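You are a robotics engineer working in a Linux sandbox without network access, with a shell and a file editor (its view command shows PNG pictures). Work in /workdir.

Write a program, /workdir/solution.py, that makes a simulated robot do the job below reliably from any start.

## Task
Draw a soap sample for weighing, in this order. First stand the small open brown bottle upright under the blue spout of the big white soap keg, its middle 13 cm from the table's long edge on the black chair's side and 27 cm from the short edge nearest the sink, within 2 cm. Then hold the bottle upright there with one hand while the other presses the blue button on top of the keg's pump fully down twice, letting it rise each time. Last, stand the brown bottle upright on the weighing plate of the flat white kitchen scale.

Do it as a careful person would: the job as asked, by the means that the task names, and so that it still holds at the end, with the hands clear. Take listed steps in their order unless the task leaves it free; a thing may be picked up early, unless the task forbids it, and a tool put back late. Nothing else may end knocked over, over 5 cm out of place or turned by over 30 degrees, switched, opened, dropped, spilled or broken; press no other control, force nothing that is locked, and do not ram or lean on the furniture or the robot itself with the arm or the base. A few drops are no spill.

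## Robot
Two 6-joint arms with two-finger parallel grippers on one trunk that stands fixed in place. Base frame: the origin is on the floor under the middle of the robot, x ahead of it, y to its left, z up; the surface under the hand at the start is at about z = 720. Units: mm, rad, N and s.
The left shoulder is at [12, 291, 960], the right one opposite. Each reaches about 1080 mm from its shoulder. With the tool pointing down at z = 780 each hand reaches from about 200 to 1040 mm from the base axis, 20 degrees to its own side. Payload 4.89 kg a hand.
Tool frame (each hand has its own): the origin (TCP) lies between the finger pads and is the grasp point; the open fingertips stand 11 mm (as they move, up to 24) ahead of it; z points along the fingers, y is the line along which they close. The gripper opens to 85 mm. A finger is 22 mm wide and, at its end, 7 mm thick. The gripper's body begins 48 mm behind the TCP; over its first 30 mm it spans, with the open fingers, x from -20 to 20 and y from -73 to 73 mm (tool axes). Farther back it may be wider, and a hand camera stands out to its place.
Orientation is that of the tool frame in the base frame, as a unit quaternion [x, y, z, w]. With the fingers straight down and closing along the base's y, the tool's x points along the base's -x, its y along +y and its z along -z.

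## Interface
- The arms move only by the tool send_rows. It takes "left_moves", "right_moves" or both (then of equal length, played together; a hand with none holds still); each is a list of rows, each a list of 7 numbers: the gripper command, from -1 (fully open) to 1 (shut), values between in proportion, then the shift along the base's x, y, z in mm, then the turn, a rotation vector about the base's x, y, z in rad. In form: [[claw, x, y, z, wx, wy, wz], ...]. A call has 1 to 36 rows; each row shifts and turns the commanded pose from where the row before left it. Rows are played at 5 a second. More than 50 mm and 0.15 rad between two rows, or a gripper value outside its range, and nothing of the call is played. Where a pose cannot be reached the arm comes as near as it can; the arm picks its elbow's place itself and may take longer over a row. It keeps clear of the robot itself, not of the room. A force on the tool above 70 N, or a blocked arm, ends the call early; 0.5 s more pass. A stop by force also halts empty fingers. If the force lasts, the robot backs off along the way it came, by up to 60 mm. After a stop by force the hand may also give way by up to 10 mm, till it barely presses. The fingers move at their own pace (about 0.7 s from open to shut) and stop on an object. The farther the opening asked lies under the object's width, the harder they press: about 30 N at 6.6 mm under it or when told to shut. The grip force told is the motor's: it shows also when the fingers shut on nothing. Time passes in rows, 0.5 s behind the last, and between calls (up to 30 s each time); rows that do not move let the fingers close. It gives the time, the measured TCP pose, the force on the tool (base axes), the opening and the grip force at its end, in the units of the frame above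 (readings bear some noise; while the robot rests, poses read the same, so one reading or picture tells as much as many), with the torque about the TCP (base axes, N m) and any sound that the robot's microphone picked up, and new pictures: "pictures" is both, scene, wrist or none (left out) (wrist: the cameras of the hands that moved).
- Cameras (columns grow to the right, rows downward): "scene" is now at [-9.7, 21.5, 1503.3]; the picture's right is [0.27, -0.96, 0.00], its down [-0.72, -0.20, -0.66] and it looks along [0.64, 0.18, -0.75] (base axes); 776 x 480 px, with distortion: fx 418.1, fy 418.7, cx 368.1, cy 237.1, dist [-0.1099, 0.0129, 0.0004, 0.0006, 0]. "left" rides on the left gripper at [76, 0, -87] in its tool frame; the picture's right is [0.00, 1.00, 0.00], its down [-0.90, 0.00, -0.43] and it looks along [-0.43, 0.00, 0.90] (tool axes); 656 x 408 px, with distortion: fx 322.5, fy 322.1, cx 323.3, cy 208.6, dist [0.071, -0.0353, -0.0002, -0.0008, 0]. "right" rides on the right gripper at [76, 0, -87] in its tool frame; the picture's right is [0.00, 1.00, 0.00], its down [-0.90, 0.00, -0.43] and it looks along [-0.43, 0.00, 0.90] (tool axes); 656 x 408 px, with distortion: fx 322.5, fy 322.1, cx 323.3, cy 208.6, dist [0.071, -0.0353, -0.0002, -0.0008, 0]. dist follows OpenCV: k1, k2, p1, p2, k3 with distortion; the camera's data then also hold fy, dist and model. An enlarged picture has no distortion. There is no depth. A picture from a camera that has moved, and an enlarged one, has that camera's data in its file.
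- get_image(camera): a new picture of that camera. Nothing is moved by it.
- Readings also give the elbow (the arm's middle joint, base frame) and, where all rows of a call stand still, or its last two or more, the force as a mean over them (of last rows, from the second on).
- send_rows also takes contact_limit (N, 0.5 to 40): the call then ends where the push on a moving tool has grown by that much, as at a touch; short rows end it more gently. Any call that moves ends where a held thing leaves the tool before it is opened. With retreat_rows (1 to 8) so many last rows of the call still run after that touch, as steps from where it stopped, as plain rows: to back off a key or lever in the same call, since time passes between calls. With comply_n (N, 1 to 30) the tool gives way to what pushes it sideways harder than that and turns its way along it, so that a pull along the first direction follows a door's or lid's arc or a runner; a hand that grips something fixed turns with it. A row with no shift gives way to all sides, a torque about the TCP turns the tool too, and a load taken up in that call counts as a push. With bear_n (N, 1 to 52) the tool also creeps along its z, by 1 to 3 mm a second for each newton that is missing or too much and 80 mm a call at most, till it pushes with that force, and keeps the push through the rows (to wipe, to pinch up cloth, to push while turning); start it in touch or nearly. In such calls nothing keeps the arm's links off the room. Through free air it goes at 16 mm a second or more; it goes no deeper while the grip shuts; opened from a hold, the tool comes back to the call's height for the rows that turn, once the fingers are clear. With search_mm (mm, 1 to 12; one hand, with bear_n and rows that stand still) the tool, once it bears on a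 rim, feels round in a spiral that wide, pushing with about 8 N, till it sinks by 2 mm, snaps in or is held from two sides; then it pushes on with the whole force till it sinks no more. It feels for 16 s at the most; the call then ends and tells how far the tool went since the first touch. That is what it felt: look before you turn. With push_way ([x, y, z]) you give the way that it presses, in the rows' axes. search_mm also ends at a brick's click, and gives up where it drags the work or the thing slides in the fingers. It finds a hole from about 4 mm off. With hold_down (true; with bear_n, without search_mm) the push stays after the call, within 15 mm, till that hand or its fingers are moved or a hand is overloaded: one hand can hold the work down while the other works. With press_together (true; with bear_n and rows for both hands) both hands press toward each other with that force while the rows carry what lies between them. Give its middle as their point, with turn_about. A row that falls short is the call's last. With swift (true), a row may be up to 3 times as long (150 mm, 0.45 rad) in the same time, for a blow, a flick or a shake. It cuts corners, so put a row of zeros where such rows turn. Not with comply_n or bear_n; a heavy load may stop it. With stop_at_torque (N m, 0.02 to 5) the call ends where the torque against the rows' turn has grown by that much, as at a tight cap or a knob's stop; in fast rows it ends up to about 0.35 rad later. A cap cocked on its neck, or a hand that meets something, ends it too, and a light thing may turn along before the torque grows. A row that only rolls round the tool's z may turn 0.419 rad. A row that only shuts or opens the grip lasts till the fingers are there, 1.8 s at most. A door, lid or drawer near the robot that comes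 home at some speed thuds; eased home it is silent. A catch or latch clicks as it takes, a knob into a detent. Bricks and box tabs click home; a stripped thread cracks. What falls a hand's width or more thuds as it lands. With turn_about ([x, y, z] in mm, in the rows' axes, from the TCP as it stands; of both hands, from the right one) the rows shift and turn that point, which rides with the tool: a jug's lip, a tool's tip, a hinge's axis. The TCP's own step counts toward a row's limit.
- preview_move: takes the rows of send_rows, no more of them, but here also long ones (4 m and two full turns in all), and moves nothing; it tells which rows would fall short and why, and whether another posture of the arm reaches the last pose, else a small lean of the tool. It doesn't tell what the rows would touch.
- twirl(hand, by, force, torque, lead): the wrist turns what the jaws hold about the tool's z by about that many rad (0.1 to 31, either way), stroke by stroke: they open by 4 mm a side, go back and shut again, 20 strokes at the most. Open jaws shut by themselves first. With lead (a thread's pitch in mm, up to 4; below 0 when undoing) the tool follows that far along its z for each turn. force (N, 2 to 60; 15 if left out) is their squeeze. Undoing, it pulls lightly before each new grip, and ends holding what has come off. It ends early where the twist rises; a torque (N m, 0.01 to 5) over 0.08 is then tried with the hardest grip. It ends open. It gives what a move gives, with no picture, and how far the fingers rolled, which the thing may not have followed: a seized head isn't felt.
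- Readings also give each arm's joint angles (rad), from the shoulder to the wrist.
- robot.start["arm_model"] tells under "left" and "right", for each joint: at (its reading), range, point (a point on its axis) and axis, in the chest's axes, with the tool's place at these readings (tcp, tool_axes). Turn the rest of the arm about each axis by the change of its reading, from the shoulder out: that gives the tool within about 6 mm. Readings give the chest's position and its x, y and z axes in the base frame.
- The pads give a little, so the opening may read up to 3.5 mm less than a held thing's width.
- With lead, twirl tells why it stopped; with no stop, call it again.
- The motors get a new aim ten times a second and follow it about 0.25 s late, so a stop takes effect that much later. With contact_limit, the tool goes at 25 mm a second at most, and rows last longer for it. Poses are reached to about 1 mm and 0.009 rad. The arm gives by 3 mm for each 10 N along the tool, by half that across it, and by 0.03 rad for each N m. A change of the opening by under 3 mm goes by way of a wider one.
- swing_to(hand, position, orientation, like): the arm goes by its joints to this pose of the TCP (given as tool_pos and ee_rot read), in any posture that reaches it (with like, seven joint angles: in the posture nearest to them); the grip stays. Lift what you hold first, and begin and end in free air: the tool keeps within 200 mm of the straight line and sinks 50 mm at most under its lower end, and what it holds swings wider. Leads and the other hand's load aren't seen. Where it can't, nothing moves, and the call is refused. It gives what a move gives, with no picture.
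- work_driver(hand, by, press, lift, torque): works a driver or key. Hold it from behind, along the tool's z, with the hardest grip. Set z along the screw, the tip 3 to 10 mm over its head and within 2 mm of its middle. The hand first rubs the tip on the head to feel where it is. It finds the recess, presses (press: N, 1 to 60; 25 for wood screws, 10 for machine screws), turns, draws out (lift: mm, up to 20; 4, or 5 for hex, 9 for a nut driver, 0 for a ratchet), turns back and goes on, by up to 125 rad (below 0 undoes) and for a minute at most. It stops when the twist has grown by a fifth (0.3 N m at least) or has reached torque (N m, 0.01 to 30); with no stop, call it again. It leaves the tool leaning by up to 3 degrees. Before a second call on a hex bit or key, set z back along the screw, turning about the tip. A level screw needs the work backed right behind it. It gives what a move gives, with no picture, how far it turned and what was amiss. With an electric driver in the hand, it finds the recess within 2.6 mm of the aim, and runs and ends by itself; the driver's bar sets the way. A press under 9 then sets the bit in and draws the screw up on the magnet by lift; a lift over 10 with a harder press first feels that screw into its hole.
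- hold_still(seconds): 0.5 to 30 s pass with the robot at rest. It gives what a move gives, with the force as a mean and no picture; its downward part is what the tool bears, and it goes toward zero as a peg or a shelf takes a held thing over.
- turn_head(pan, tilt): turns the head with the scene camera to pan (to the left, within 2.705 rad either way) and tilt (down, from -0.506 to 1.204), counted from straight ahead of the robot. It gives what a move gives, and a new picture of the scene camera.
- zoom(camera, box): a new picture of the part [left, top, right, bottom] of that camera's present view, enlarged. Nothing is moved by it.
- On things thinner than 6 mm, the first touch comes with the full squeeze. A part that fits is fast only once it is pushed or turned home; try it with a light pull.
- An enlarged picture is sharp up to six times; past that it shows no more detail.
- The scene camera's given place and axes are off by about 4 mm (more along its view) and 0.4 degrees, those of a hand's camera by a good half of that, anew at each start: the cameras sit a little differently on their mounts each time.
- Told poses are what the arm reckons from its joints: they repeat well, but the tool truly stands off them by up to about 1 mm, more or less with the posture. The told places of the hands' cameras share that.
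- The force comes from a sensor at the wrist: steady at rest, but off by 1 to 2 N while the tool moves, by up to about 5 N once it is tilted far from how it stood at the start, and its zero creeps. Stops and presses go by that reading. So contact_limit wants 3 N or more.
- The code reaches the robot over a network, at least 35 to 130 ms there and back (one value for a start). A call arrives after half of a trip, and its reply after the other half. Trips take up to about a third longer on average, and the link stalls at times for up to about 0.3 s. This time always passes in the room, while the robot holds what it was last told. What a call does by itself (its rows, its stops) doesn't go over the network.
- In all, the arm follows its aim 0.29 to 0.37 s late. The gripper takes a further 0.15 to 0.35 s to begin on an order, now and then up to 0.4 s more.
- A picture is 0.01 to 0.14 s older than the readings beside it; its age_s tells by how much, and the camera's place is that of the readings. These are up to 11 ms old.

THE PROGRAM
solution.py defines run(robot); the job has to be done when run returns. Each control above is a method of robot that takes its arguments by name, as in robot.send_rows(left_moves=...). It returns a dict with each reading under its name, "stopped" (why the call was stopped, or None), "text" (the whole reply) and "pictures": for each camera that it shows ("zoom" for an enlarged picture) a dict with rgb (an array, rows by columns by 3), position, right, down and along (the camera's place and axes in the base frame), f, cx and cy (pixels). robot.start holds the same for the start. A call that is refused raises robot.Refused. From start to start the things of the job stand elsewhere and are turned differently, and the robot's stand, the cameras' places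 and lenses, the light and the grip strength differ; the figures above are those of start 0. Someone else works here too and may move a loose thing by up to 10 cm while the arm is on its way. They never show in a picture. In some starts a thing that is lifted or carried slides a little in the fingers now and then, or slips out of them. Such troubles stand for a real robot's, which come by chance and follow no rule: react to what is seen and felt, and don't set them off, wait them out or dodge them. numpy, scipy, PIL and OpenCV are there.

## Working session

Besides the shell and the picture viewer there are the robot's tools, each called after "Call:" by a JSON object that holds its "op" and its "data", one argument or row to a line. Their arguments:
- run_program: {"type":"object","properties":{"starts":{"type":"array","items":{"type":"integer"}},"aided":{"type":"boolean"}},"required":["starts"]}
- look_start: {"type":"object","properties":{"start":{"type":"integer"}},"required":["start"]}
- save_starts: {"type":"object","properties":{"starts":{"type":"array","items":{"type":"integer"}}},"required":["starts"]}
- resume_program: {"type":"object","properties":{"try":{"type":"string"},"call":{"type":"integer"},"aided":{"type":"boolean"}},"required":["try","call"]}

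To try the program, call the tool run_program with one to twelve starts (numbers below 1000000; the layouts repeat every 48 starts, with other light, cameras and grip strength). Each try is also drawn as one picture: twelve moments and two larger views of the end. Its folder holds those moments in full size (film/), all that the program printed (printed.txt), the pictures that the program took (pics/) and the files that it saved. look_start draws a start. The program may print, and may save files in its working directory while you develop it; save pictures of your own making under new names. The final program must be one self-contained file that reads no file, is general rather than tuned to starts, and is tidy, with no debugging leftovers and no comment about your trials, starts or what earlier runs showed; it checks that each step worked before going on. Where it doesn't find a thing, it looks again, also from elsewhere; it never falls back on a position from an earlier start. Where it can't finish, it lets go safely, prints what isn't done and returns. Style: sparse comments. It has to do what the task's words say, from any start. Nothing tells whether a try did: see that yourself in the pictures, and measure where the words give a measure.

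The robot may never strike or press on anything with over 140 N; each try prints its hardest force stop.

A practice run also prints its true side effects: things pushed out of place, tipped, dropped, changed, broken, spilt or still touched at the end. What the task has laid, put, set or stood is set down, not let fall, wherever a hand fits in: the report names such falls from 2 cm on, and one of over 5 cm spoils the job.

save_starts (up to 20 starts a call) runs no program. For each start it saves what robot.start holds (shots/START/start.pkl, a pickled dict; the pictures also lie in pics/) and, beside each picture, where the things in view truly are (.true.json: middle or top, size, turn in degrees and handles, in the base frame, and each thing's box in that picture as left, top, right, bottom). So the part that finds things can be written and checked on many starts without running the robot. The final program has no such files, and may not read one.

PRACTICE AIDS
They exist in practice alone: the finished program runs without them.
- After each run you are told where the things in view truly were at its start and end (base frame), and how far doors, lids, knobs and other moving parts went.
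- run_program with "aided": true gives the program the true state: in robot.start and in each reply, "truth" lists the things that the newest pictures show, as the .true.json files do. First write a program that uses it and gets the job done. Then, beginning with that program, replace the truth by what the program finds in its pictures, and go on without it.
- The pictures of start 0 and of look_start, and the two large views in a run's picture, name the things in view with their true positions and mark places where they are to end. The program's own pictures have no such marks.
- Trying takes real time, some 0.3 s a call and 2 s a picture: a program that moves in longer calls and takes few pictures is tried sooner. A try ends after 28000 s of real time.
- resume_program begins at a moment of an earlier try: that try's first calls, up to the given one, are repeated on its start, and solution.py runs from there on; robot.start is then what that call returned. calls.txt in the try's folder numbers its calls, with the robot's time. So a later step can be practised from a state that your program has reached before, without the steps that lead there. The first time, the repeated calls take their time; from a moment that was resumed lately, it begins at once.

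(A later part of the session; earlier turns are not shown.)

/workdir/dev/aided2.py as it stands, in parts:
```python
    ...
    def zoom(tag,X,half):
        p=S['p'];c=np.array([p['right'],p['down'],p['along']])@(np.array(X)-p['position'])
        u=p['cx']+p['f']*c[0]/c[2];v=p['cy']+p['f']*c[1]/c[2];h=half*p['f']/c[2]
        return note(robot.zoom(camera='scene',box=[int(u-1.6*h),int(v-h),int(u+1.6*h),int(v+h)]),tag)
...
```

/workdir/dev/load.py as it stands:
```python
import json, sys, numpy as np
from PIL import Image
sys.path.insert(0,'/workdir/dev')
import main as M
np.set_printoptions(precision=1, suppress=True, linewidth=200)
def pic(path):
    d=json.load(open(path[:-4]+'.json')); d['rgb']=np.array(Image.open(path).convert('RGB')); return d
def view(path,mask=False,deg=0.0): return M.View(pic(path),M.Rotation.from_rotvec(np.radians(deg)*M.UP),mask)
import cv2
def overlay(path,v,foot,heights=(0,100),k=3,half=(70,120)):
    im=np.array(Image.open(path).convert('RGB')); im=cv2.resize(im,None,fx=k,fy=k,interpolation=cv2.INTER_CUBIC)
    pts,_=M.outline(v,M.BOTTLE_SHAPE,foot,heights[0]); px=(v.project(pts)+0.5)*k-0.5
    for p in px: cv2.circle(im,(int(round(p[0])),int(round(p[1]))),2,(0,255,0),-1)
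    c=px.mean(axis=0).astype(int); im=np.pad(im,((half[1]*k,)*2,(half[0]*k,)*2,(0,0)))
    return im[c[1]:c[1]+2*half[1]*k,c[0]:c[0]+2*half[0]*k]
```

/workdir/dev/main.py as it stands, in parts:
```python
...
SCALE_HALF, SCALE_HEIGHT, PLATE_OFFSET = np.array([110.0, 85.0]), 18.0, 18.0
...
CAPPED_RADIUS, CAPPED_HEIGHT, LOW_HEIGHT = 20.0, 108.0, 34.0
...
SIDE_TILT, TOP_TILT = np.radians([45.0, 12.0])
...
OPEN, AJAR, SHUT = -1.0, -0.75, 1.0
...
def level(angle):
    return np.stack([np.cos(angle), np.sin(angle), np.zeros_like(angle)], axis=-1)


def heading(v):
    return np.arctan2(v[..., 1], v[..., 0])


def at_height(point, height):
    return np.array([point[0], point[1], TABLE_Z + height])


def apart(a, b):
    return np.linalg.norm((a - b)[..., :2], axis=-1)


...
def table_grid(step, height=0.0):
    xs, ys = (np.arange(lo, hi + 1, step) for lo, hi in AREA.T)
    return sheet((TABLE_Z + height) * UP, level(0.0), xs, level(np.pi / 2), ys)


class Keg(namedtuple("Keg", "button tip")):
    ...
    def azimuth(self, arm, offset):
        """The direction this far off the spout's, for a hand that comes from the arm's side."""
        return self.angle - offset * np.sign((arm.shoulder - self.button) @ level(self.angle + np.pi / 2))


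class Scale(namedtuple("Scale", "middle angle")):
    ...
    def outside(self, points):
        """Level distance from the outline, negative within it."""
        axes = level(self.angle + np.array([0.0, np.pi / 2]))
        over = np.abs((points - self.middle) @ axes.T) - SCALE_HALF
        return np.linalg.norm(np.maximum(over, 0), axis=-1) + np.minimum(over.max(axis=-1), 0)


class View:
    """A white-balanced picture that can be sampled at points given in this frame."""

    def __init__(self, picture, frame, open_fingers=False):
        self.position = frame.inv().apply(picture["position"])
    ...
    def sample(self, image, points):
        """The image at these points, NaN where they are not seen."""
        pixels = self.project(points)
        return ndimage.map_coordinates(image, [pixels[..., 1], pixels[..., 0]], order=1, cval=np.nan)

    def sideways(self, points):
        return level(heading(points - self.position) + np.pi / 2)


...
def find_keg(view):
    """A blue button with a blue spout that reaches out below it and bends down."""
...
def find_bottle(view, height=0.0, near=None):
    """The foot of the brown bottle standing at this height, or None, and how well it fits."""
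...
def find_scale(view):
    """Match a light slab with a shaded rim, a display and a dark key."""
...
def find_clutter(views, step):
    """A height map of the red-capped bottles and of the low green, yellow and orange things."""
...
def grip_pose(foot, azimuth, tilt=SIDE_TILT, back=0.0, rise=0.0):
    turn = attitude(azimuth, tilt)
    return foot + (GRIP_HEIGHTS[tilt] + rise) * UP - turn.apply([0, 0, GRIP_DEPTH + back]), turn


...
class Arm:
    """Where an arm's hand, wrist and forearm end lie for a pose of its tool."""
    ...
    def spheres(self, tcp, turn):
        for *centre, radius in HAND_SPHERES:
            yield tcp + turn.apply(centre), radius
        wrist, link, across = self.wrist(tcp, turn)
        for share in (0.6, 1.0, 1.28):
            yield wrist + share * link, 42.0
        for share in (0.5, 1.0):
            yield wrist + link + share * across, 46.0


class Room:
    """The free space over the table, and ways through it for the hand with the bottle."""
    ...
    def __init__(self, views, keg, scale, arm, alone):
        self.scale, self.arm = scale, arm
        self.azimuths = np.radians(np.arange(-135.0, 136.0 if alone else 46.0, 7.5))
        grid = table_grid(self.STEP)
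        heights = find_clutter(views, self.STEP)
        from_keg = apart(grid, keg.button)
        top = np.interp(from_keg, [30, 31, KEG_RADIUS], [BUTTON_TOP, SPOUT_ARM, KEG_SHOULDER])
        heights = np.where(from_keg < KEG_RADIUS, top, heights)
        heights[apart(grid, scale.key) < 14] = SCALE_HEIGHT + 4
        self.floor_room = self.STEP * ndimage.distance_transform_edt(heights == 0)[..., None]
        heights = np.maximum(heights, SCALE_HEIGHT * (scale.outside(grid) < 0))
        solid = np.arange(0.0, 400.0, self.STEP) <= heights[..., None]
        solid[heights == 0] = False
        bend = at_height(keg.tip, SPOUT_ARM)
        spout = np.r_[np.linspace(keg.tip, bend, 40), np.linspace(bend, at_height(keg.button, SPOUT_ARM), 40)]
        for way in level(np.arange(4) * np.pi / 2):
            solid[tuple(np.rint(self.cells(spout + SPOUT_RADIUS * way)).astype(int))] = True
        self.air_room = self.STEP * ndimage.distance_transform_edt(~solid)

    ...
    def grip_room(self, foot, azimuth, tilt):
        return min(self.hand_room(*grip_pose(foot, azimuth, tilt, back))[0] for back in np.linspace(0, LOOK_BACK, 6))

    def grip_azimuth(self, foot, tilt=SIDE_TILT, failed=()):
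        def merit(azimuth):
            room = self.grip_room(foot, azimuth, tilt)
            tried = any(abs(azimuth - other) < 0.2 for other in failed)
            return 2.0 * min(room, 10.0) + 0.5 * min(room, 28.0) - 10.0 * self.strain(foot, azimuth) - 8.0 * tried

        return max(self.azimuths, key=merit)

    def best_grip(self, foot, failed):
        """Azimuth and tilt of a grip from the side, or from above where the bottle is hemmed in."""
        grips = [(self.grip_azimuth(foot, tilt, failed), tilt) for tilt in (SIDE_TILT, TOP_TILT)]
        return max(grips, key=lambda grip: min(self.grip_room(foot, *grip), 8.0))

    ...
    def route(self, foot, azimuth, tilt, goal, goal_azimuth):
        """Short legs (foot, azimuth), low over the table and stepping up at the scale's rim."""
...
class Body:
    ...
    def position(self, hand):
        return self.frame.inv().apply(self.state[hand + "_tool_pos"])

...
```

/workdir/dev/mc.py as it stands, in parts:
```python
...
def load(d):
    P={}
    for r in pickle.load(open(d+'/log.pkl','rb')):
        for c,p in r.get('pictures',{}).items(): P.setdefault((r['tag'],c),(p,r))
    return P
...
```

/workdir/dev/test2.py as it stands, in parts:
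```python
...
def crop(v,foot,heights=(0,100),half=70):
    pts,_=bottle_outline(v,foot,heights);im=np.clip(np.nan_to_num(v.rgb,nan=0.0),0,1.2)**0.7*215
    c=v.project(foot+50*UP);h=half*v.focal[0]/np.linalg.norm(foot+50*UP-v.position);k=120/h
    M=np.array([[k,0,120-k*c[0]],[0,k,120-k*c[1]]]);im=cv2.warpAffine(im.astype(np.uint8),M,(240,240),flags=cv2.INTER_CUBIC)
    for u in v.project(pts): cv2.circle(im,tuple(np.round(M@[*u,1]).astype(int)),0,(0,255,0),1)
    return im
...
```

```bash
cd /workdir; python3 - <<'E'
from PIL import Image, ImageDraw
d='runs/042_start497/'
ims=[]
for f in ['film/07_130s.png','film/08_158s.png','film/09_199s.png','film/10_236s.png','film/11_264s.png']:
    im=Image.open(d+f).convert('RGB'); w,h=im.size; k=w/776
    c=im.crop((int(60*k),int(130*k),int(360*k),int(340*k))).resize((600,420),Image.BICUBIC); ImageDraw.Draw(c).text((4,4),f,fill='red'); ims.append(c)
out=Image.new('RGB',(1800,840))
for i,c in enumerate(ims): out.paste(c,((i%3)*600,(i//3)*420))
out.save('dev/m1.png'); print(w,h)
E
grep -E "play|grip_azimuth|route|grip_holds -> False|set_down" runs/042_start497/trace.txt | awk '$1>128 && $1<206' | cut -c1-150
```

```text
640 400
128.7   play -> True L[797.5  55.2 858.9] w73.9 g0.0 F[-0.1, 1.3, -0.4] 
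130.3   play -> True L[798.1  55.1 938.2] w73.9 g0.1 F[-0.2, 1.4, -0.1] 
133.2    play -> True R[ 696.6 -118.6 1199.9] w85.1 g0.1 F[0.3, 0.0, -0.1] L[ 585.1  192.3 1140.2] w73.9 g0.0 F[0.5, -0.1, -0.3] 
134.4    play -> True R[ 696.6 -118.7 1199.9] w85.1 g0.1 F[0.5, 0.1, 0.4] L[ 585.5  192.1 1139.7] w73.9 g0.1 F[0.3, -0.1, 0.0] 
134.4    grip_azimuth -> -0.79
134.4    grip_azimuth -> -0.79
139.6     play -> True L[800.8  58.4 938.4] w73.9 g0.1 F[-0.3, 2.0, 0.2] 
141.5     play -> True L[803.7  56.1 858.7] w73.9 g0.1 F[0.2, 0.9, 0.0] 
145.9     play -> True L[839.8  21.8 809. ] w73.9 g0.0 F[0.0, 1.7, 0.0] 
149.7     play -> True L[868.2  -6.5 766.8] w73.9 g0.1 F[-0.2, 1.2, 0.4] 
152.1     play -> True L[868.2  -6.4 766.9] w39.6 g38.8 F[0.5, 1.5, 0.2] 
152.1   grip_azimuth -> -0.52
152.1   route -> (([869.1  -8.3 737. ],-0.79),([828.4  -2.3 737. ],-0.79),([797.4  25.8 737. ],-0.79),([767.8  55.4 737. ],-0.79),([738.8  84.4 737. ]
153.7     play -> True L[868.2  -7.4 783.3] w39.6 g39.0 F[-0.4, 1.6, -1.0] 
155.5     play -> True L[827.9  -1.  783.8] w39.6 g37.9 F[-0.1, 1.1, -0.7] 
158.4     play -> True L[795.6  26.4 783.6] w38.9 g38.1 F[-0.1, 1.5, 0.3] 
158.4     grip_holds -> False
159.7    play -> False L[795.6  26.5 783.6] w38.9 g38.1 F[0.2, 1.2, 0.5] stopped in row 3 (left hand): the force on the tool changed by as much as was
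160.9    play -> False L[795.6  26.5 783.6] w38.9 g38.0 F[0.2, 1.0, 0.8] stopped in row 3 (left hand): the force on the tool changed by as much as was
160.9   set_down -> None keg([ 866.1 -158.8 1046. ],[866.2  -8.5 857.5]) scale([657.5 242.5 738. ],0.00) foot[796.6  25.5 720. ]
162.7    play -> True L[795.6  26.5 783.6] w75.2 g0.0 F[-0.2, 1.2, -0.4] 
164.8    play -> True L[731.6  91.4 858.2] w75.2 g0.1 F[0.0, 0.7, 0.0] 
166.3    play -> True L[730.1  91.4 938.3] w75.2 g0.1 F[0.3, 2.0, -0.4] 
166.3    grip_azimuth -> -0.79
166.3    grip_azimuth -> -0.79
167.6     play -> True L[731.1  91.3 938.1] w75.2 g0.1 F[-0.1, 1.8, -0.3] 
169.5     play -> True L[732.4  89.3 858.8] w75.2 g0.1 F[0.0, 1.5, 0.1] 
173.9     play -> True L[769.   55.1 809.3] w75.2 g0.1 F[-0.3, 1.3, 0.6] 
177.6     play -> True L[796.2  24.8 766.4] w75.2 g0.0 F[0.1, 1.2, 0.5] 
180.2     play -> True L[796.2  24.9 766.4] w38.9 g37.7 F[-0.1, 1.1, 0.5] 
180.2   grip_azimuth -> -0.52
180.2   route -> (([798.1  24.  737. ],-0.79),([767.9  51.6 737. ],-0.79),([738.3  81.2 737. ],-0.79),([723.5 118.9 737. ],-0.79),([723.5 118.9 755. ]
181.7     play -> True L[796.9  24.9 783. ] w38.3 g38.2 F[-0.1, 1.0, -0.8] 
181.7     grip_holds -> False
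184.8    play -> False L[796.9  24.6 770.1] w38.3 g38.0 F[0.1, 1.5, 1.1] stopped in row 12 (left hand): the force on the tool changed by as much as wa
186.0    play -> False L[796.8  24.7 770.1] w38.3 g38.3 F[0.4, 1.2, 1.9] stopped in row 3 (left hand): the force on the tool changed by as much as was
186.0   set_down -> None keg([ 866.1 -158.8 1046. ],[866.2  -8.5 857.5]) scale([657.5 242.5 738. ],0.00) foot[797.8  23.7 720. ]
187.8    play -> True L[796.8  24.7 770.1] w74.9 g0.0 F[-0.2, 1.2, 0.1] 
190.1    play -> True L[731.7  90.2 858.1] w74.9 g0.0 F[0.2, 1.2, -0.1] 
191.6    play -> True L[732.1  89.4 938.4] w74.9 g0.2 F[-0.1, 1.5, -0.3] 
191.6    grip_azimuth -> -0.79
191.6    grip_azimuth -> -0.79
192.9     play -> True L[731.4  89.2 938.3] w74.9 g0.0 F[0.1, 1.4, -0.1] 
194.8     play -> True L[734.1  87.9 858. ] w74.9 g0.0 F[0.0, 1.7, 0.1] 
199.0     play -> True L[769.1  53.9 809.1] w74.9 g0.1 F[0.3, 1.4, 0.1] 
202.8     play -> True L[797.2  23.5 765.8] w74.9 g0.0 F[0.2, 1.7, -0.3] 
204.5     play -> True L[797.1  23.6 765.7] w38.3 g38.8 F[-0.2, 1.7, -0.3] 
204.5   grip_azimuth -> -0.52
204.5   route -> (([798.7  22.6 737. ],-0.79),([766.8  51.3 737. ],-0.79),([738.9  83.5 737. ],-0.78),([723.5 118.8 737. ],-0.52),([723.5 118.8 755. ]
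```

View /workdir/dev/m1.png

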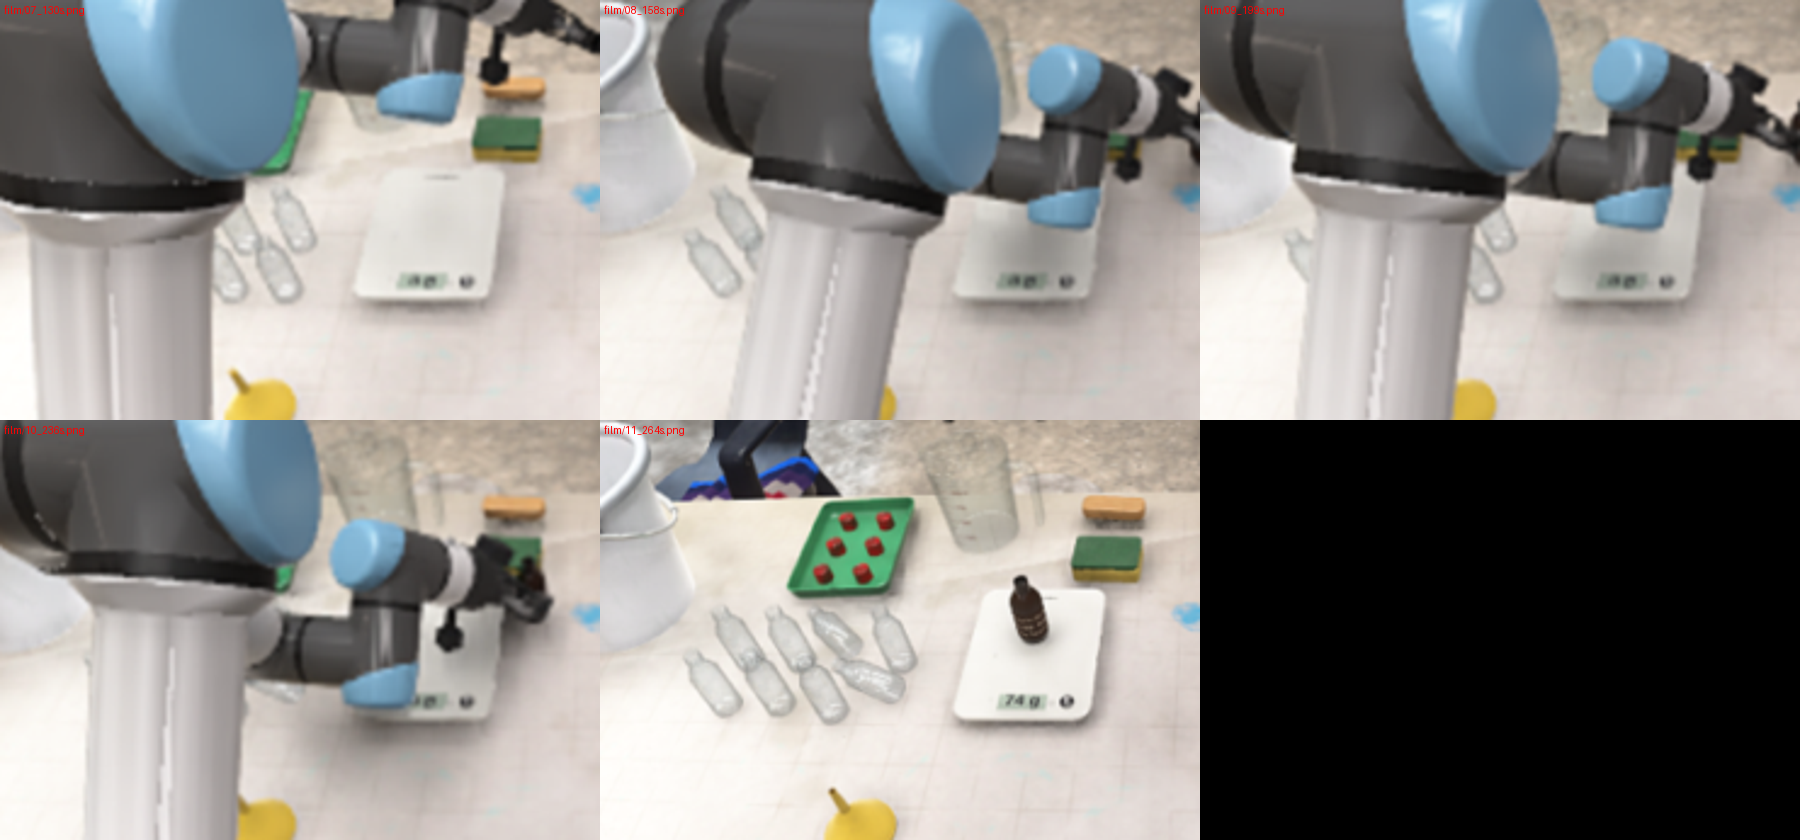

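```bash
cd /workdir; awk '$2>220 && $2<238' runs/042_start497/calls.txt; cat > dev/probe3.py <<'E'


def run(robot):
    robot.start.setdefault("arm_model", None)
    st = dict(robot.start)
    foot, az = np.array([726.8, 117.9, 720.0]), -0.785
    def go(back):
        tcp, turn = grip_pose(foot, az, SIDE_TILT, back)
        d = tcp - st["left_tool_pos"]
        n = int(np.ceil(np.linalg.norm(d) / 5))
        st.update(robot.send_rows(left_moves=[[AJAR, *(d / n).tolist(), 0, 0, 0]] * n + [[AJAR, 0, 0, 0, 0, 0, 0]] * 2))
    for back in (60, 40, 32, 28, 24, 20, 16, 12, 8, 4, 0):
        go(back)
        r = robot.get_image(camera="scene")
        robot.zoom(camera="scene", box=[140, 210, 270, 290])
        print(back, st["left_tool_pos"], st["left_elbow"], [(t["centre"], t.get("tilt")) for t in r.get("truth", []) if t["name"] == "small bottle"])
E
cat dev/main.py dev/probe3.py > solution.py
```

```text
166 221.1 s send_rows
167 222.8 s send_rows
168 222.8 s get_image
169 225.0 s send_rows
170 225.0 s get_image
171 229.7 s send_rows
172 229.7 s get_image
173 233.8 s send_rows
174 236.2 s send_rows
175 236.3 s get_image
176 236.5 s get_image
```

Call:
{"op": "resume_program", "data": {
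  "try": "runs/042_start497",
  "call": 171,
  "aided": true
}}

```text
start 497: the program ran to its end; ended at 247 s after 33 calls; force stops 0; side effects: bottle tipped; bottle tipped; bottle was pushed out of place; bottle was pushed out of place; picture: runs/043_start497/film.png
truly, at the start (base frame, mm): brown bottle middle [472.0, 80.0, 770.0], turned -39.0 degrees; filling spot top [870.0, -10.0, 720.0], turned 180.0 degrees; soap pump middle [870.0, -160.0, 1040.0], slid to -0.0 (shut 0.0, open 40.0); kitchen scale pan top [673.0, 240.0, 738.0], turned -90.0 degrees
truly, at the end (base frame, mm): brown bottle middle [730.0, 115.0, 770.0], turned -16.0 degrees; filling spot top [870.0, -10.0, 720.0], turned 180.0 degrees; soap pump middle [870.0, -160.0, 1040.0], slid to -0.0 (shut 0.0, open 40.0); kitchen scale pan top [673.0, 240.0, 738.0], turned -90.0 degrees; sponge middle [825.0, 160.0, 736.0]; kitchen scale middle [655.0, 240.0, 729.0], turned -90.0 degrees; kitchen scale tare button middle [569.0, 185.0, 739.0], slid to -0.0 (shut 0.0, open 2.0); nail brush middle [930.0, 160.0, 737.0], turned -95.0 degrees; measuring jug middle [900.0, 340.0, 792.0], turned -100.0 degrees; small soap bottle middle [580.0, -130.0, 772.0], turned 180.0 degrees; bottle cap middle [580.0, -130.0, 817.0], turned 180.0 degrees; small bottle middle [642.0, 413.0, 772.0], turned 100.0 degrees; soap keg middle [870.0, -127.0, 855.0], turned 180.0 degrees; brown bottle cap middle [450.0, -50.0, 728.0], turned 180.0 degrees; small soap bottle middle [655.0, -200.0, 772.0], turned 180.0 degrees; bottle cap middle [655.0, -200.0, 817.0], turned 180.0 degrees
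truly, parts that move: soap pump slides from 0 (shut) to 40 (open) mm: -0 at the start, -0 to 40 on the way, -0 at the end; kitchen scale tare button slides from 0 (shut) to 2 (open) mm: -0 at the start, -0 to -0 on the way, -0 at the end
60 [696.1, 148.3, 808.5] [340.1, 404.0, 1279.9] [([642.0, 413.0, 772.0], 0), ([563.0, 410.0, 772.0], 0), ([638.0, 485.0, 772.0], 0)]
40 [705.0, 139.3, 794.7] [354.1, 399.0, 1265.9] [([642.0, 413.0, 772.0], 0), ([563.0, 410.0, 772.0], 0)]
32 [710.0, 134.4, 788.4] [360.0, 396.1, 1260.0] [([642.0, 413.0, 772.0], 0), ([563.0, 410.0, 772.0], 0)]
28 [711.9, 133.7, 786.5] [362.0, 395.0, 1258.1] [([642.0, 413.0, 772.0], 0), ([563.0, 410.0, 772.0], 0)]
24 [714.3, 130.1, 783.4] [365.0, 393.0, 1255.1] [([642.0, 413.0, 772.0], 0), ([563.0, 410.0, 772.0], 0)]
20 [715.4, 129.2, 780.3] [368.2, 393.1, 1252.1] [([642.0, 413.0, 772.0], 0), ([563.0, 410.0, 772.0], 0)]
16 [717.5, 127.0, 778.6] [370.1, 390.8, 1250.0] [([642.0, 413.0, 772.0], 0), ([563.0, 410.0, 772.0], 0)]
12 [720.3, 125.1, 774.8] [373.0, 389.9, 1245.9] [([642.0, 413.0, 772.0], 0), ([563.0, 410.0, 772.0], 0)]
8 [721.4, 123.1, 771.2] [376.1, 389.0, 1242.9] [([642.0, 413.0, 772.0], 0), ([563.0, 410.0, 772.0], 0)]
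4 [724.0, 120.0, 770.3] [377.9, 387.0, 1239.9] [([642.0, 413.0, 772.0], 0)]
0 [725.6, 118.7, 765.9] [380.7, 386.0, 1237.0] [([642.0, 413.0, 772.0], 0)]
```

```bash
cd /workdir; cp dev/main_v4.py solution.py; cp dev/main.py dev/main_v5.py; python3 - <<'E'
import sys,glob; sys.path.insert(0,'dev')
from load import *
for d in ('042_start497','042_start499','042_start514'):
    p=f'runs/{d}/pics/003_scene.png'; v=view(p)
    r,g,b=np.moveaxis(v.rgb,2,0); m=(g>0.3)&(g>1.6*b)&(r>g)
    m[:270]=False; m[390:]=False; m[:,300:]=False; m[:,:100]=False
    lab,n=M.ndimage.label(m); k=np.argmax(np.bincount(lab.ravel())[1:])+1; m=(lab==k).astype(float)
    grid=M.table_grid(1.0); pts=grid[v.sample(m,grid)>0.5]
    out=M.level(M.heading(pts.mean(0)-v.position)); side=v.sideways(pts.mean(0))
    R=np.ptp(pts@side)/2; a=(pts-v.position)@out
    c=a.min()+R; H=v.position[2]-720
    print(d,'centre',(v.position+c*out)[:2],'R',R,'height',H*(1-(c+5)/a.max()))
E
cat > dev/test_clear.py <<'E'
import glob,re,sys,pickle
sys.path.insert(0,'/workdir/dev')
from load import *
st=pickle.load(open('/workdir/shots/22/start.pkl','rb'))
things={f'clear{i}{j}':(x,420+72*j,104,11) for i,x in enumerate((-307,-228)) for j in range(3)}
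things['jug']=(30,350,144,65); things['funnel']=(float(sys.argv[1]),float(sys.argv[2]),float(sys.argv[3]),5)
for i,(x,y) in enumerate(((-290,-120),(-290,-200),(-215,-190))): things[f'cap{i}']=(x,y,107,13)
for d in sys.argv[4:]:
    n=int(d.split('start')[1]); deg={22:-45,29:45,39:-45}.get(n%48,0); hand='right' if deg<0 else 'left'
    fr=M.Rotation.from_rotvec(np.radians(deg)*M.UP)
    arm=M.Arm(st['arm_model'][hand],st['chest position'],fr)
    tr=open(d+'/trace.txt').read(); a=np.radians(float(re.search(r'frame (\S+)',tr)[1]))
    F=np.array(re.search(r'refine_keg -> None keg\(\[.*?\],\[(.*?)\]',tr)[1].split(),float); F=fr.inv().apply(M.Rotation.from_rotvec(a*M.UP).apply(F))
    best={}
    for j in sorted(glob.glob(d+f'/pics/*_{hand}.json')):
        c=json.load(open(j)); A=fr.inv().apply([c[k] for k in('right','down','along')])
        T=np.array([[0,1,0],[-.9026,0,-.4305],[-.4305,0,.9026]]); turn=M.Rotation.from_matrix(A.T@T)
        tcp=fr.inv().apply(c['position'])-turn.apply([76,0,-87])
        for s,(p,r) in enumerate(list(arm.spheres(tcp,turn))[-5:]):
            r=63 if s==4 else r
            for k,(x,y,h,R) in things.items():
                room=np.hypot(max(M.apart(p,F+[x,y,0])-R,0),max(p[2]-720-h,0))-r
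                if room<best.get(k,(25,))[0]: best[k]=(round(room),s,j.split('/')[-1][:3])
    if best: print(f'L{n%48}',n,best)
E
```

```text
042_start497 centre [399.4 399.2] R 37.89603282297254 height 73.70248011078156
042_start499 centre [455.8 397.9] R 38.99353285231025 height 81.84011582697937
042_start514 centre [443.1 356.3] R 39.042664488630365 height 82.99990550256224
```

```bash
cd /workdir; python3 dev/test_clear.py -470 410 85 runs/03[49]_start* runs/04[012]_start* 2>&1 | cut -c1-200
```

```text
L9 1017 {'clear00': (18, 4, '151')}
L12 1020 {'clear00': (15, 4, '140')}
L13 1021 {'funnel': (16, 4, '023'), 'clear00': (24, 4, '141')}
L14 1022 {'clear00': (22, 4, '127')}
L20 1028 {'clear00': (24, 4, '144')}
L21 1029 {'clear00': (13, 4, '137')}
L22 1030 {'cap1': (12, 4, '033'), 'cap0': (9, 4, '044'), 'cap2': (9, 4, '270')}
L39 135 {'cap0': (17, 4, '231')}
L39 39 {'cap0': (18, 4, '209')}
L39 87 {'cap0': (12, 4, '304')}
L38 134 {'clear00': (23, 4, '160')}
L38 182 {'clear00': (20, 4, '162')}
L38 38 {'clear00': (17, 4, '195')}
L38 86 {'clear00': (17, 4, '180')}
L22 502 {'cap1': (16, 4, '036'), 'cap0': (11, 4, '040')}
L23 503 {'clear00': (20, 4, '146')}
L24 504 {'clear00': (17, 4, '132')}
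L25 505 {'funnel': (21, 4, '023'), 'clear00': (25, 4, '122')}
L27 507 {'clear00': (8, 4, '132')}
L28 508 {'clear00': (7, 4, '155')}
L30 510 {'clear00': (23, 4, '127')}
L32 512 {'clear00': (16, 4, '156')}
L33 513 {'clear00': (11, 4, '023'), 'clear10': (21, 4, '023')}
L12 492 {'clear00': (22, 4, '139')}
L17 497 {'clear00': (-4, 4, '205')}
L34 514 {'clear00': (18, 4, '140')}
L36 516 {'clear00': (24, 4, '138')}
L37 517 {'clear00': (22, 4, '137')}
L39 519 {'cap0': (18, 4, '244')}
L40 520 {'clear00': (8, 4, '138')}
L46 526 {'clear00': (22, 4, '146')}
```

```bash
cd /workdir; python3 - <<'E'
s=open('dev/main.py').read()
def rep(a,b):
    global s
    assert s.count(a)==1,(a,s.count(a))
    s=s.replace(a,b)
rep('''        for share in (0.5, 1.0):
            yield wrist + link + share * across, 46.0
''','''        for share, radius in ((0.5, 46.0), (1.0, 64.0)):
            yield wrist + link + share * across, radius
''')
rep('''        return np.linalg.norm(np.maximum(over, 0), axis=-1) + np.minimum(over.max(axis=-1), 0)
''','''        return np.linalg.norm(np.maximum(over, 0), axis=-1) + np.minimum(over.max(axis=-1), 0)

    def beyond(self, points, gap):
        """Whether the points lie this far past the side away from the keg, and not before the front."""
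        along, left = ((points - self.middle) @ level(self.angle + turn) for turn in (0.0, np.pi / 2))
        return (left > SCALE_HALF[1] + gap) & (along > -SCALE_HALF[0])
''')
rep('''        heights = find_clutter(views, self.STEP)
''','''        # Clear bottles hardly show in pictures, so the table beyond the scale counts as full of them.
        heights = np.maximum(find_clutter(views, self.STEP), CAPPED_HEIGHT * scale.beyond(grid, 60.0))
''')
open('dev/main.py','w').write(s)
E
cat > dev/test_room.py <<'E'
import glob,os,sys,pickle,re
sys.path.insert(0,'/workdir/dev')
from load import *
from multiprocessing import Pool
st=pickle.load(open('/workdir/shots/22/start.pkl','rb'))
things={f'clear{i}{j}':(x,420+72*j,104,14) for i,x in enumerate((-307,-228)) for j in range(3)}
things['jug']=(30,350,144,65); things['funnel']=(-470,410,85,5)
for i,(x,y) in enumerate(((-290,-120),(-290,-200),(-215,-190))): things[f'cap{i}']=(x,y,107,14)
def true_room(arm,F,poses):
    best=(99,'')
    for tcp,turn in poses:
        for s,(p,r) in enumerate(arm.spheres(tcp,turn)):
            for k,(x,y,h,R) in things.items():
                best=min(best,(round(np.hypot(max(M.apart(p,F+[x,y,0])-R,0),max(p[2]-720-h,0))-r),f'{k}:{s}'))
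    return f'{best[0]}{best[1] if best[0]<20 else ""}'
def one(d):
    n=int(d.split('start')[1]); deg={22:-45,29:45,39:-45}.get(n%48,0)
    ps=[p for p in sorted(glob.glob(d+'/pics/*.png')) if '/000' not in p]
    hs=[view(p,i>0,deg) for i,p in enumerate([p for p in ps if 'left' in p or 'right' in p][:3])]
    head=view([p for p in ps if 'scene' in p][-1],False,deg)
    keg=M.find_keg(hs[0]); scale=M.find_scale(hs[2]) or M.find_scale(hs[1])
    if not keg or not scale: return f'{n} no keg/scale'
    foot=max((M.find_bottle(v) for v in hs[1:]+[head]),key=lambda r:r[1])[0]
    if foot is None: return f'L{n%48} no bottle in first views'
    arm=M.Arm(st['arm_model']['right' if deg<0 else 'left'],st['chest position'],M.Rotation.from_rotvec(np.radians(deg)*M.UP))
    room=M.Room(hs[1:]+[head],keg,scale,arm,deg!=0)
    F=M.at_height(keg.tip,0); out=f'L{n%48} {(foot-keg.tip)[:2].round().astype(int)}'
    for f,goal in ((foot,(F,keg.azimuth(arm,M.SPOUT_APPROACH))),(F,(scale.plate,room.grip_azimuth(scale.plate)))):
        a,t=room.best_grip(f,())
        legs=room.route(f,a,t,*goal)
        out+=f' | {"TOP " if t<.5 else ""}{np.degrees(a):.0f}/{room.grip_room(f,a,t):.0f} true {true_room(arm,F,[M.grip_pose(f,a,t,b) for b in (0,20,40,70)])} way {true_room(arm,F,[M.grip_pose(p,z,t) for p,z in legs])} az[{np.degrees(min(z for _,z in legs)):.0f},{np.degrees(max(z for _,z in legs)):.0f}] end {np.degrees(goal[1]):.0f} {true_room(arm,F,[M.grip_pose(*goal,M.SIDE_TILT,b) for b in (0,20,40,70)])}'
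    return out
ds={}
for d in sorted(glob.glob('runs/0*_start*')):
    if int(d[5:8]) in (8,9,10,13,16,31,34,35,41,42): ds[int(d.split('start')[1])%48]=d
if __name__=='__main__':
    with Pool(6) as p: print('\n'.join(p.map(one,[ds[k] for k in sorted(ds) if len(sys.argv)<2 or str(k) in sys.argv])))
E
python3 dev/test_room.py
```

```text
L0 [-38  70] | -38/15 true 31 way 41 az[-45,-38] end -42 72 | -45/21 true 66 way 31 az[-45,-30] end -38 36
L1 [-217  -38] | -53/42 true 42 way 42 az[-53,-43] end -43 83 | -45/22 true 80 way 43 az[-45,-30] end -30 40
L2 [-186  -91] | -75/31 true 34 way 34 az[-75,-43] end -43 83 | -45/19 true 80 way 35 az[-45,-30] end -30 42
L3 [-150  -86] | -53/41 true 46 way 46 az[-54,-42] end -42 83 | -45/20 true 77 way 33 az[-45,-30] end -30 40
L4 [-205   70] | -38/29 true 43 way 35 az[-45,-38] end -43 74 | -45/19 true 69 way 34 az[-45,-38] end -38 43
L5 [-306   20] | -53/71 true 57 way 65 az[-53,-43] end -43 83 | -45/20 true 80 way 34 az[-45,-30] end -30 42
L6 [-371  142] | -53/18 true 29 way 23 az[-53,-43] end -43 73 | -45/20 true 70 way 36 az[-45,-30] end -30 49
L7 [-143  -18] | -45/69 true 89 way 90 az[-45,-41] end -41 86 | -45/20 true 80 way 36 az[-45,-30] end -30 42
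L8 [-225   88] | -45/24 true 41 way 53 az[-45,-41] end -41 87 | -45/22 true 82 way 41 az[-45,-30] end -30 35
L9 [-98  47] | -45/27 true 40 way 49 az[-45,-41] end -41 80 | -45/21 true 72 way 28 az[-45,-30] end -30 51
L10 [-397 -123] | -68/30 true 42 way 32 az[-68,-41] end -41 89 | -45/20 true 82 way 38 az[-45,-30] end -30 33
L11 [-243   37] | -45/42 true 66 way 63 az[-45,-41] end -41 89 | -45/21 true 82 way 32 az[-45,-30] end -30 36
L12 [-324  -24] | -60/68 true 71 way 47 az[-60,-42] end -42 84 | -45/20 true 78 way 41 az[-45,-30] end -30 38
L13 [-310  102] | -45/30 true 14funnel:23 way 30 az[-45,-41] end -41 85 | -45/18 true 80 way 32 az[-45,-30] end -30 42
L14 [-135  -89] | -53/30 true 56 way 58 az[-53,-41] end -41 85 | -45/20 true 80 way 37 az[-45,-30] end -30 40
L15 [-271   16] | -45/64 true 75 way 78 az[-45,-41] end -41 88 | -45/20 true 82 way 36 az[-45,-22] end -22 26
L16 [-389  120] | -60/26 true 50 way 29 az[-60,-41] end -41 87 | -45/21 true 80 way 34 az[-45,-30] end -30 42
L17 [-393   91] | -60/29 true 42 way 32 az[-60,-42] end -42 84 | -45/19 true 80 way 31 az[-45,-30] end -30 43
L18 [-254   10] | -45/63 true 72 way 72 az[-45,-41] end -41 88 | -45/20 true 82 way 42 az[-45,-30] end -30 36
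L19 [-399   42] | -53/73 true 58 way 56 az[-53,-42] end -42 85 | -45/20 true 80 way 33 az[-45,-30] end -30 40
L20 [-390  -99] | -60/43 true 46 way 42 az[-60,-43] end -43 83 | -45/20 true 80 way 37 az[-45,-30] end -30 42
L21 [-162   80] | -30/28 true 44 way 40 az[-45,-30] end -41 86 | -45/21 true 78 way 37 az[-45,-30] end -30 41
L22 [-267  124] | 98/29 true 39 way 23 az[-42,98] end -42 99 | -22/14 true 42 way 30 az[-22,38] end 38 58
L23 [-350 -144] | 0/24 true 31 way 31 az[-60,0] end -41 84 | -45/21 true 77 way 40 az[-45,-30] end -30 41
L24 [-154  -66] | -53/54 true 55 way 55 az[-53,-41] end -41 85 | -45/19 true 78 way 42 az[-45,-30] end -30 39
L25 [-251  110] | -45/24 true 20 way 35 az[-45,-43] end -43 83 | -45/20 true 80 way 38 az[-45,-30] end -30 38
L26 [-240   57] | -45/28 true 54 way 66 az[-45,-41] end -41 88 | -45/20 true 82 way 44 az[-45,-30] end -30 34
L27 [-137  -53] | -53/54 true 76 way 74 az[-54,-43] end -43 72 | -45/21 true 67 way 38 az[-45,-30] end -38 48
L28 [-375  115] | -68/34 true 24 way 28 az[-68,-41] end -41 74 | -45/20 true 67 way 41 az[-45,-30] end -30 48
L29 [-247  -30] | -82/27 true 53 way 53 az[-82,-43] end -43 95 | -45/20 true 93 way 82 az[-45,53] end 53 99
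L30 [-137  -78] | -53/37 true 61 way 62 az[-53,-43] end -43 83 | -45/19 true 80 way 45 az[-45,-30] end -30 39
L31 [-40  52] | -45/23 true 37 way 47 az[-45,-42] end -42 84 | -45/19 true 80 way 36 az[-45,-30] end -30 42
L32 [-375  127] | -75/29 true 51 way 27 az[-75,-42] end -42 83 | -45/19 true 77 way 31 az[-45,-30] end -30 41
L33 [-119   78] | -38/11 true 26 way 36 az[-45,-38] end -41 85 | -45/21 true 80 way 33 az[-45,-30] end -30 39
L34 [-346    5] | -60/80 true 56 way 68 az[-60,-43] end -43 77 | -45/19 true 73 way 38 az[-45,-30] end -30 50
L35 [-199  -52] | -53/31 true 37 way 37 az[-53,-43] end -43 82 | -45/18 true 80 way 38 az[-45,-30] end -30 40
L36 [-231   49] | -45/34 true 63 way 59 az[-45,-43] end -43 83 | -45/19 true 80 way 30 az[-45,-30] end -30 42
L37 [-297  -36] | -60/38 true 45 way 34 az[-60,-40] end -40 88 | -45/21 true 80 way 37 az[-45,-30] end -30 43
L38 [-158 -180] | TOP -15/10 true 13cap2:15 way 19cap2:2 az[-45,-15] end -43 83 | -45/20 true 80 way 29 az[-45,-30] end -30 41
L39 [34 65] | -22/15 true 99 way 99 az[-44,-22] end -41 99 | -15/10 true 29 way 39 az[-15,45] end 45 51
L40 [-233  -51] | -75/27 true 31 way 31 az[-75,-41] end -41 77 | -45/20 true 70 way 34 az[-45,-38] end -38 41
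L41 [-280  -42] | -60/26 true 31 way 31 az[-60,-41] end -41 86 | -45/20 true 80 way 35 az[-45,-30] end -30 43
L42 [-117   52] | -38/34 true 52 way 60 az[-45,-38] end -41 88 | -45/21 true 82 way 32 az[-45,-22] end -22 28
L43 [-172   98] | -22/26 true 43 way 45 az[-45,-22] end -41 75 | -45/21 true 66 way 38 az[-45,-38] end -38 43
L44 [-340   75] | -53/48 true 16funnel:23 way 31 az[-60,-41] end -41 77 | -45/20 true 70 way 43 az[-45,-38] end -38 44
L45 [-77  80] | -75/15 true 22 way 37 az[-75,-40] end -40 87 | -45/20 true 78 way 25 az[-45,-30] end -30 42
L46 [-357 -148] | -15/26 true 27 way 27 az[-60,-15] end -41 85 | -45/21 true 80 way 36 az[-45,-30] end -30 44
L47 [-311   87] | -53/42 true 17funnel:23 way 32 az[-53,-42] end -42 84 | -45/22 true 80 way 27 az[-45,-30] end -30 43
```

```bash
cd /workdir; cat dev/main.py dev/trace.py > solution.py; awk 'length>120' dev/main.py
```

```text
(no output)
```

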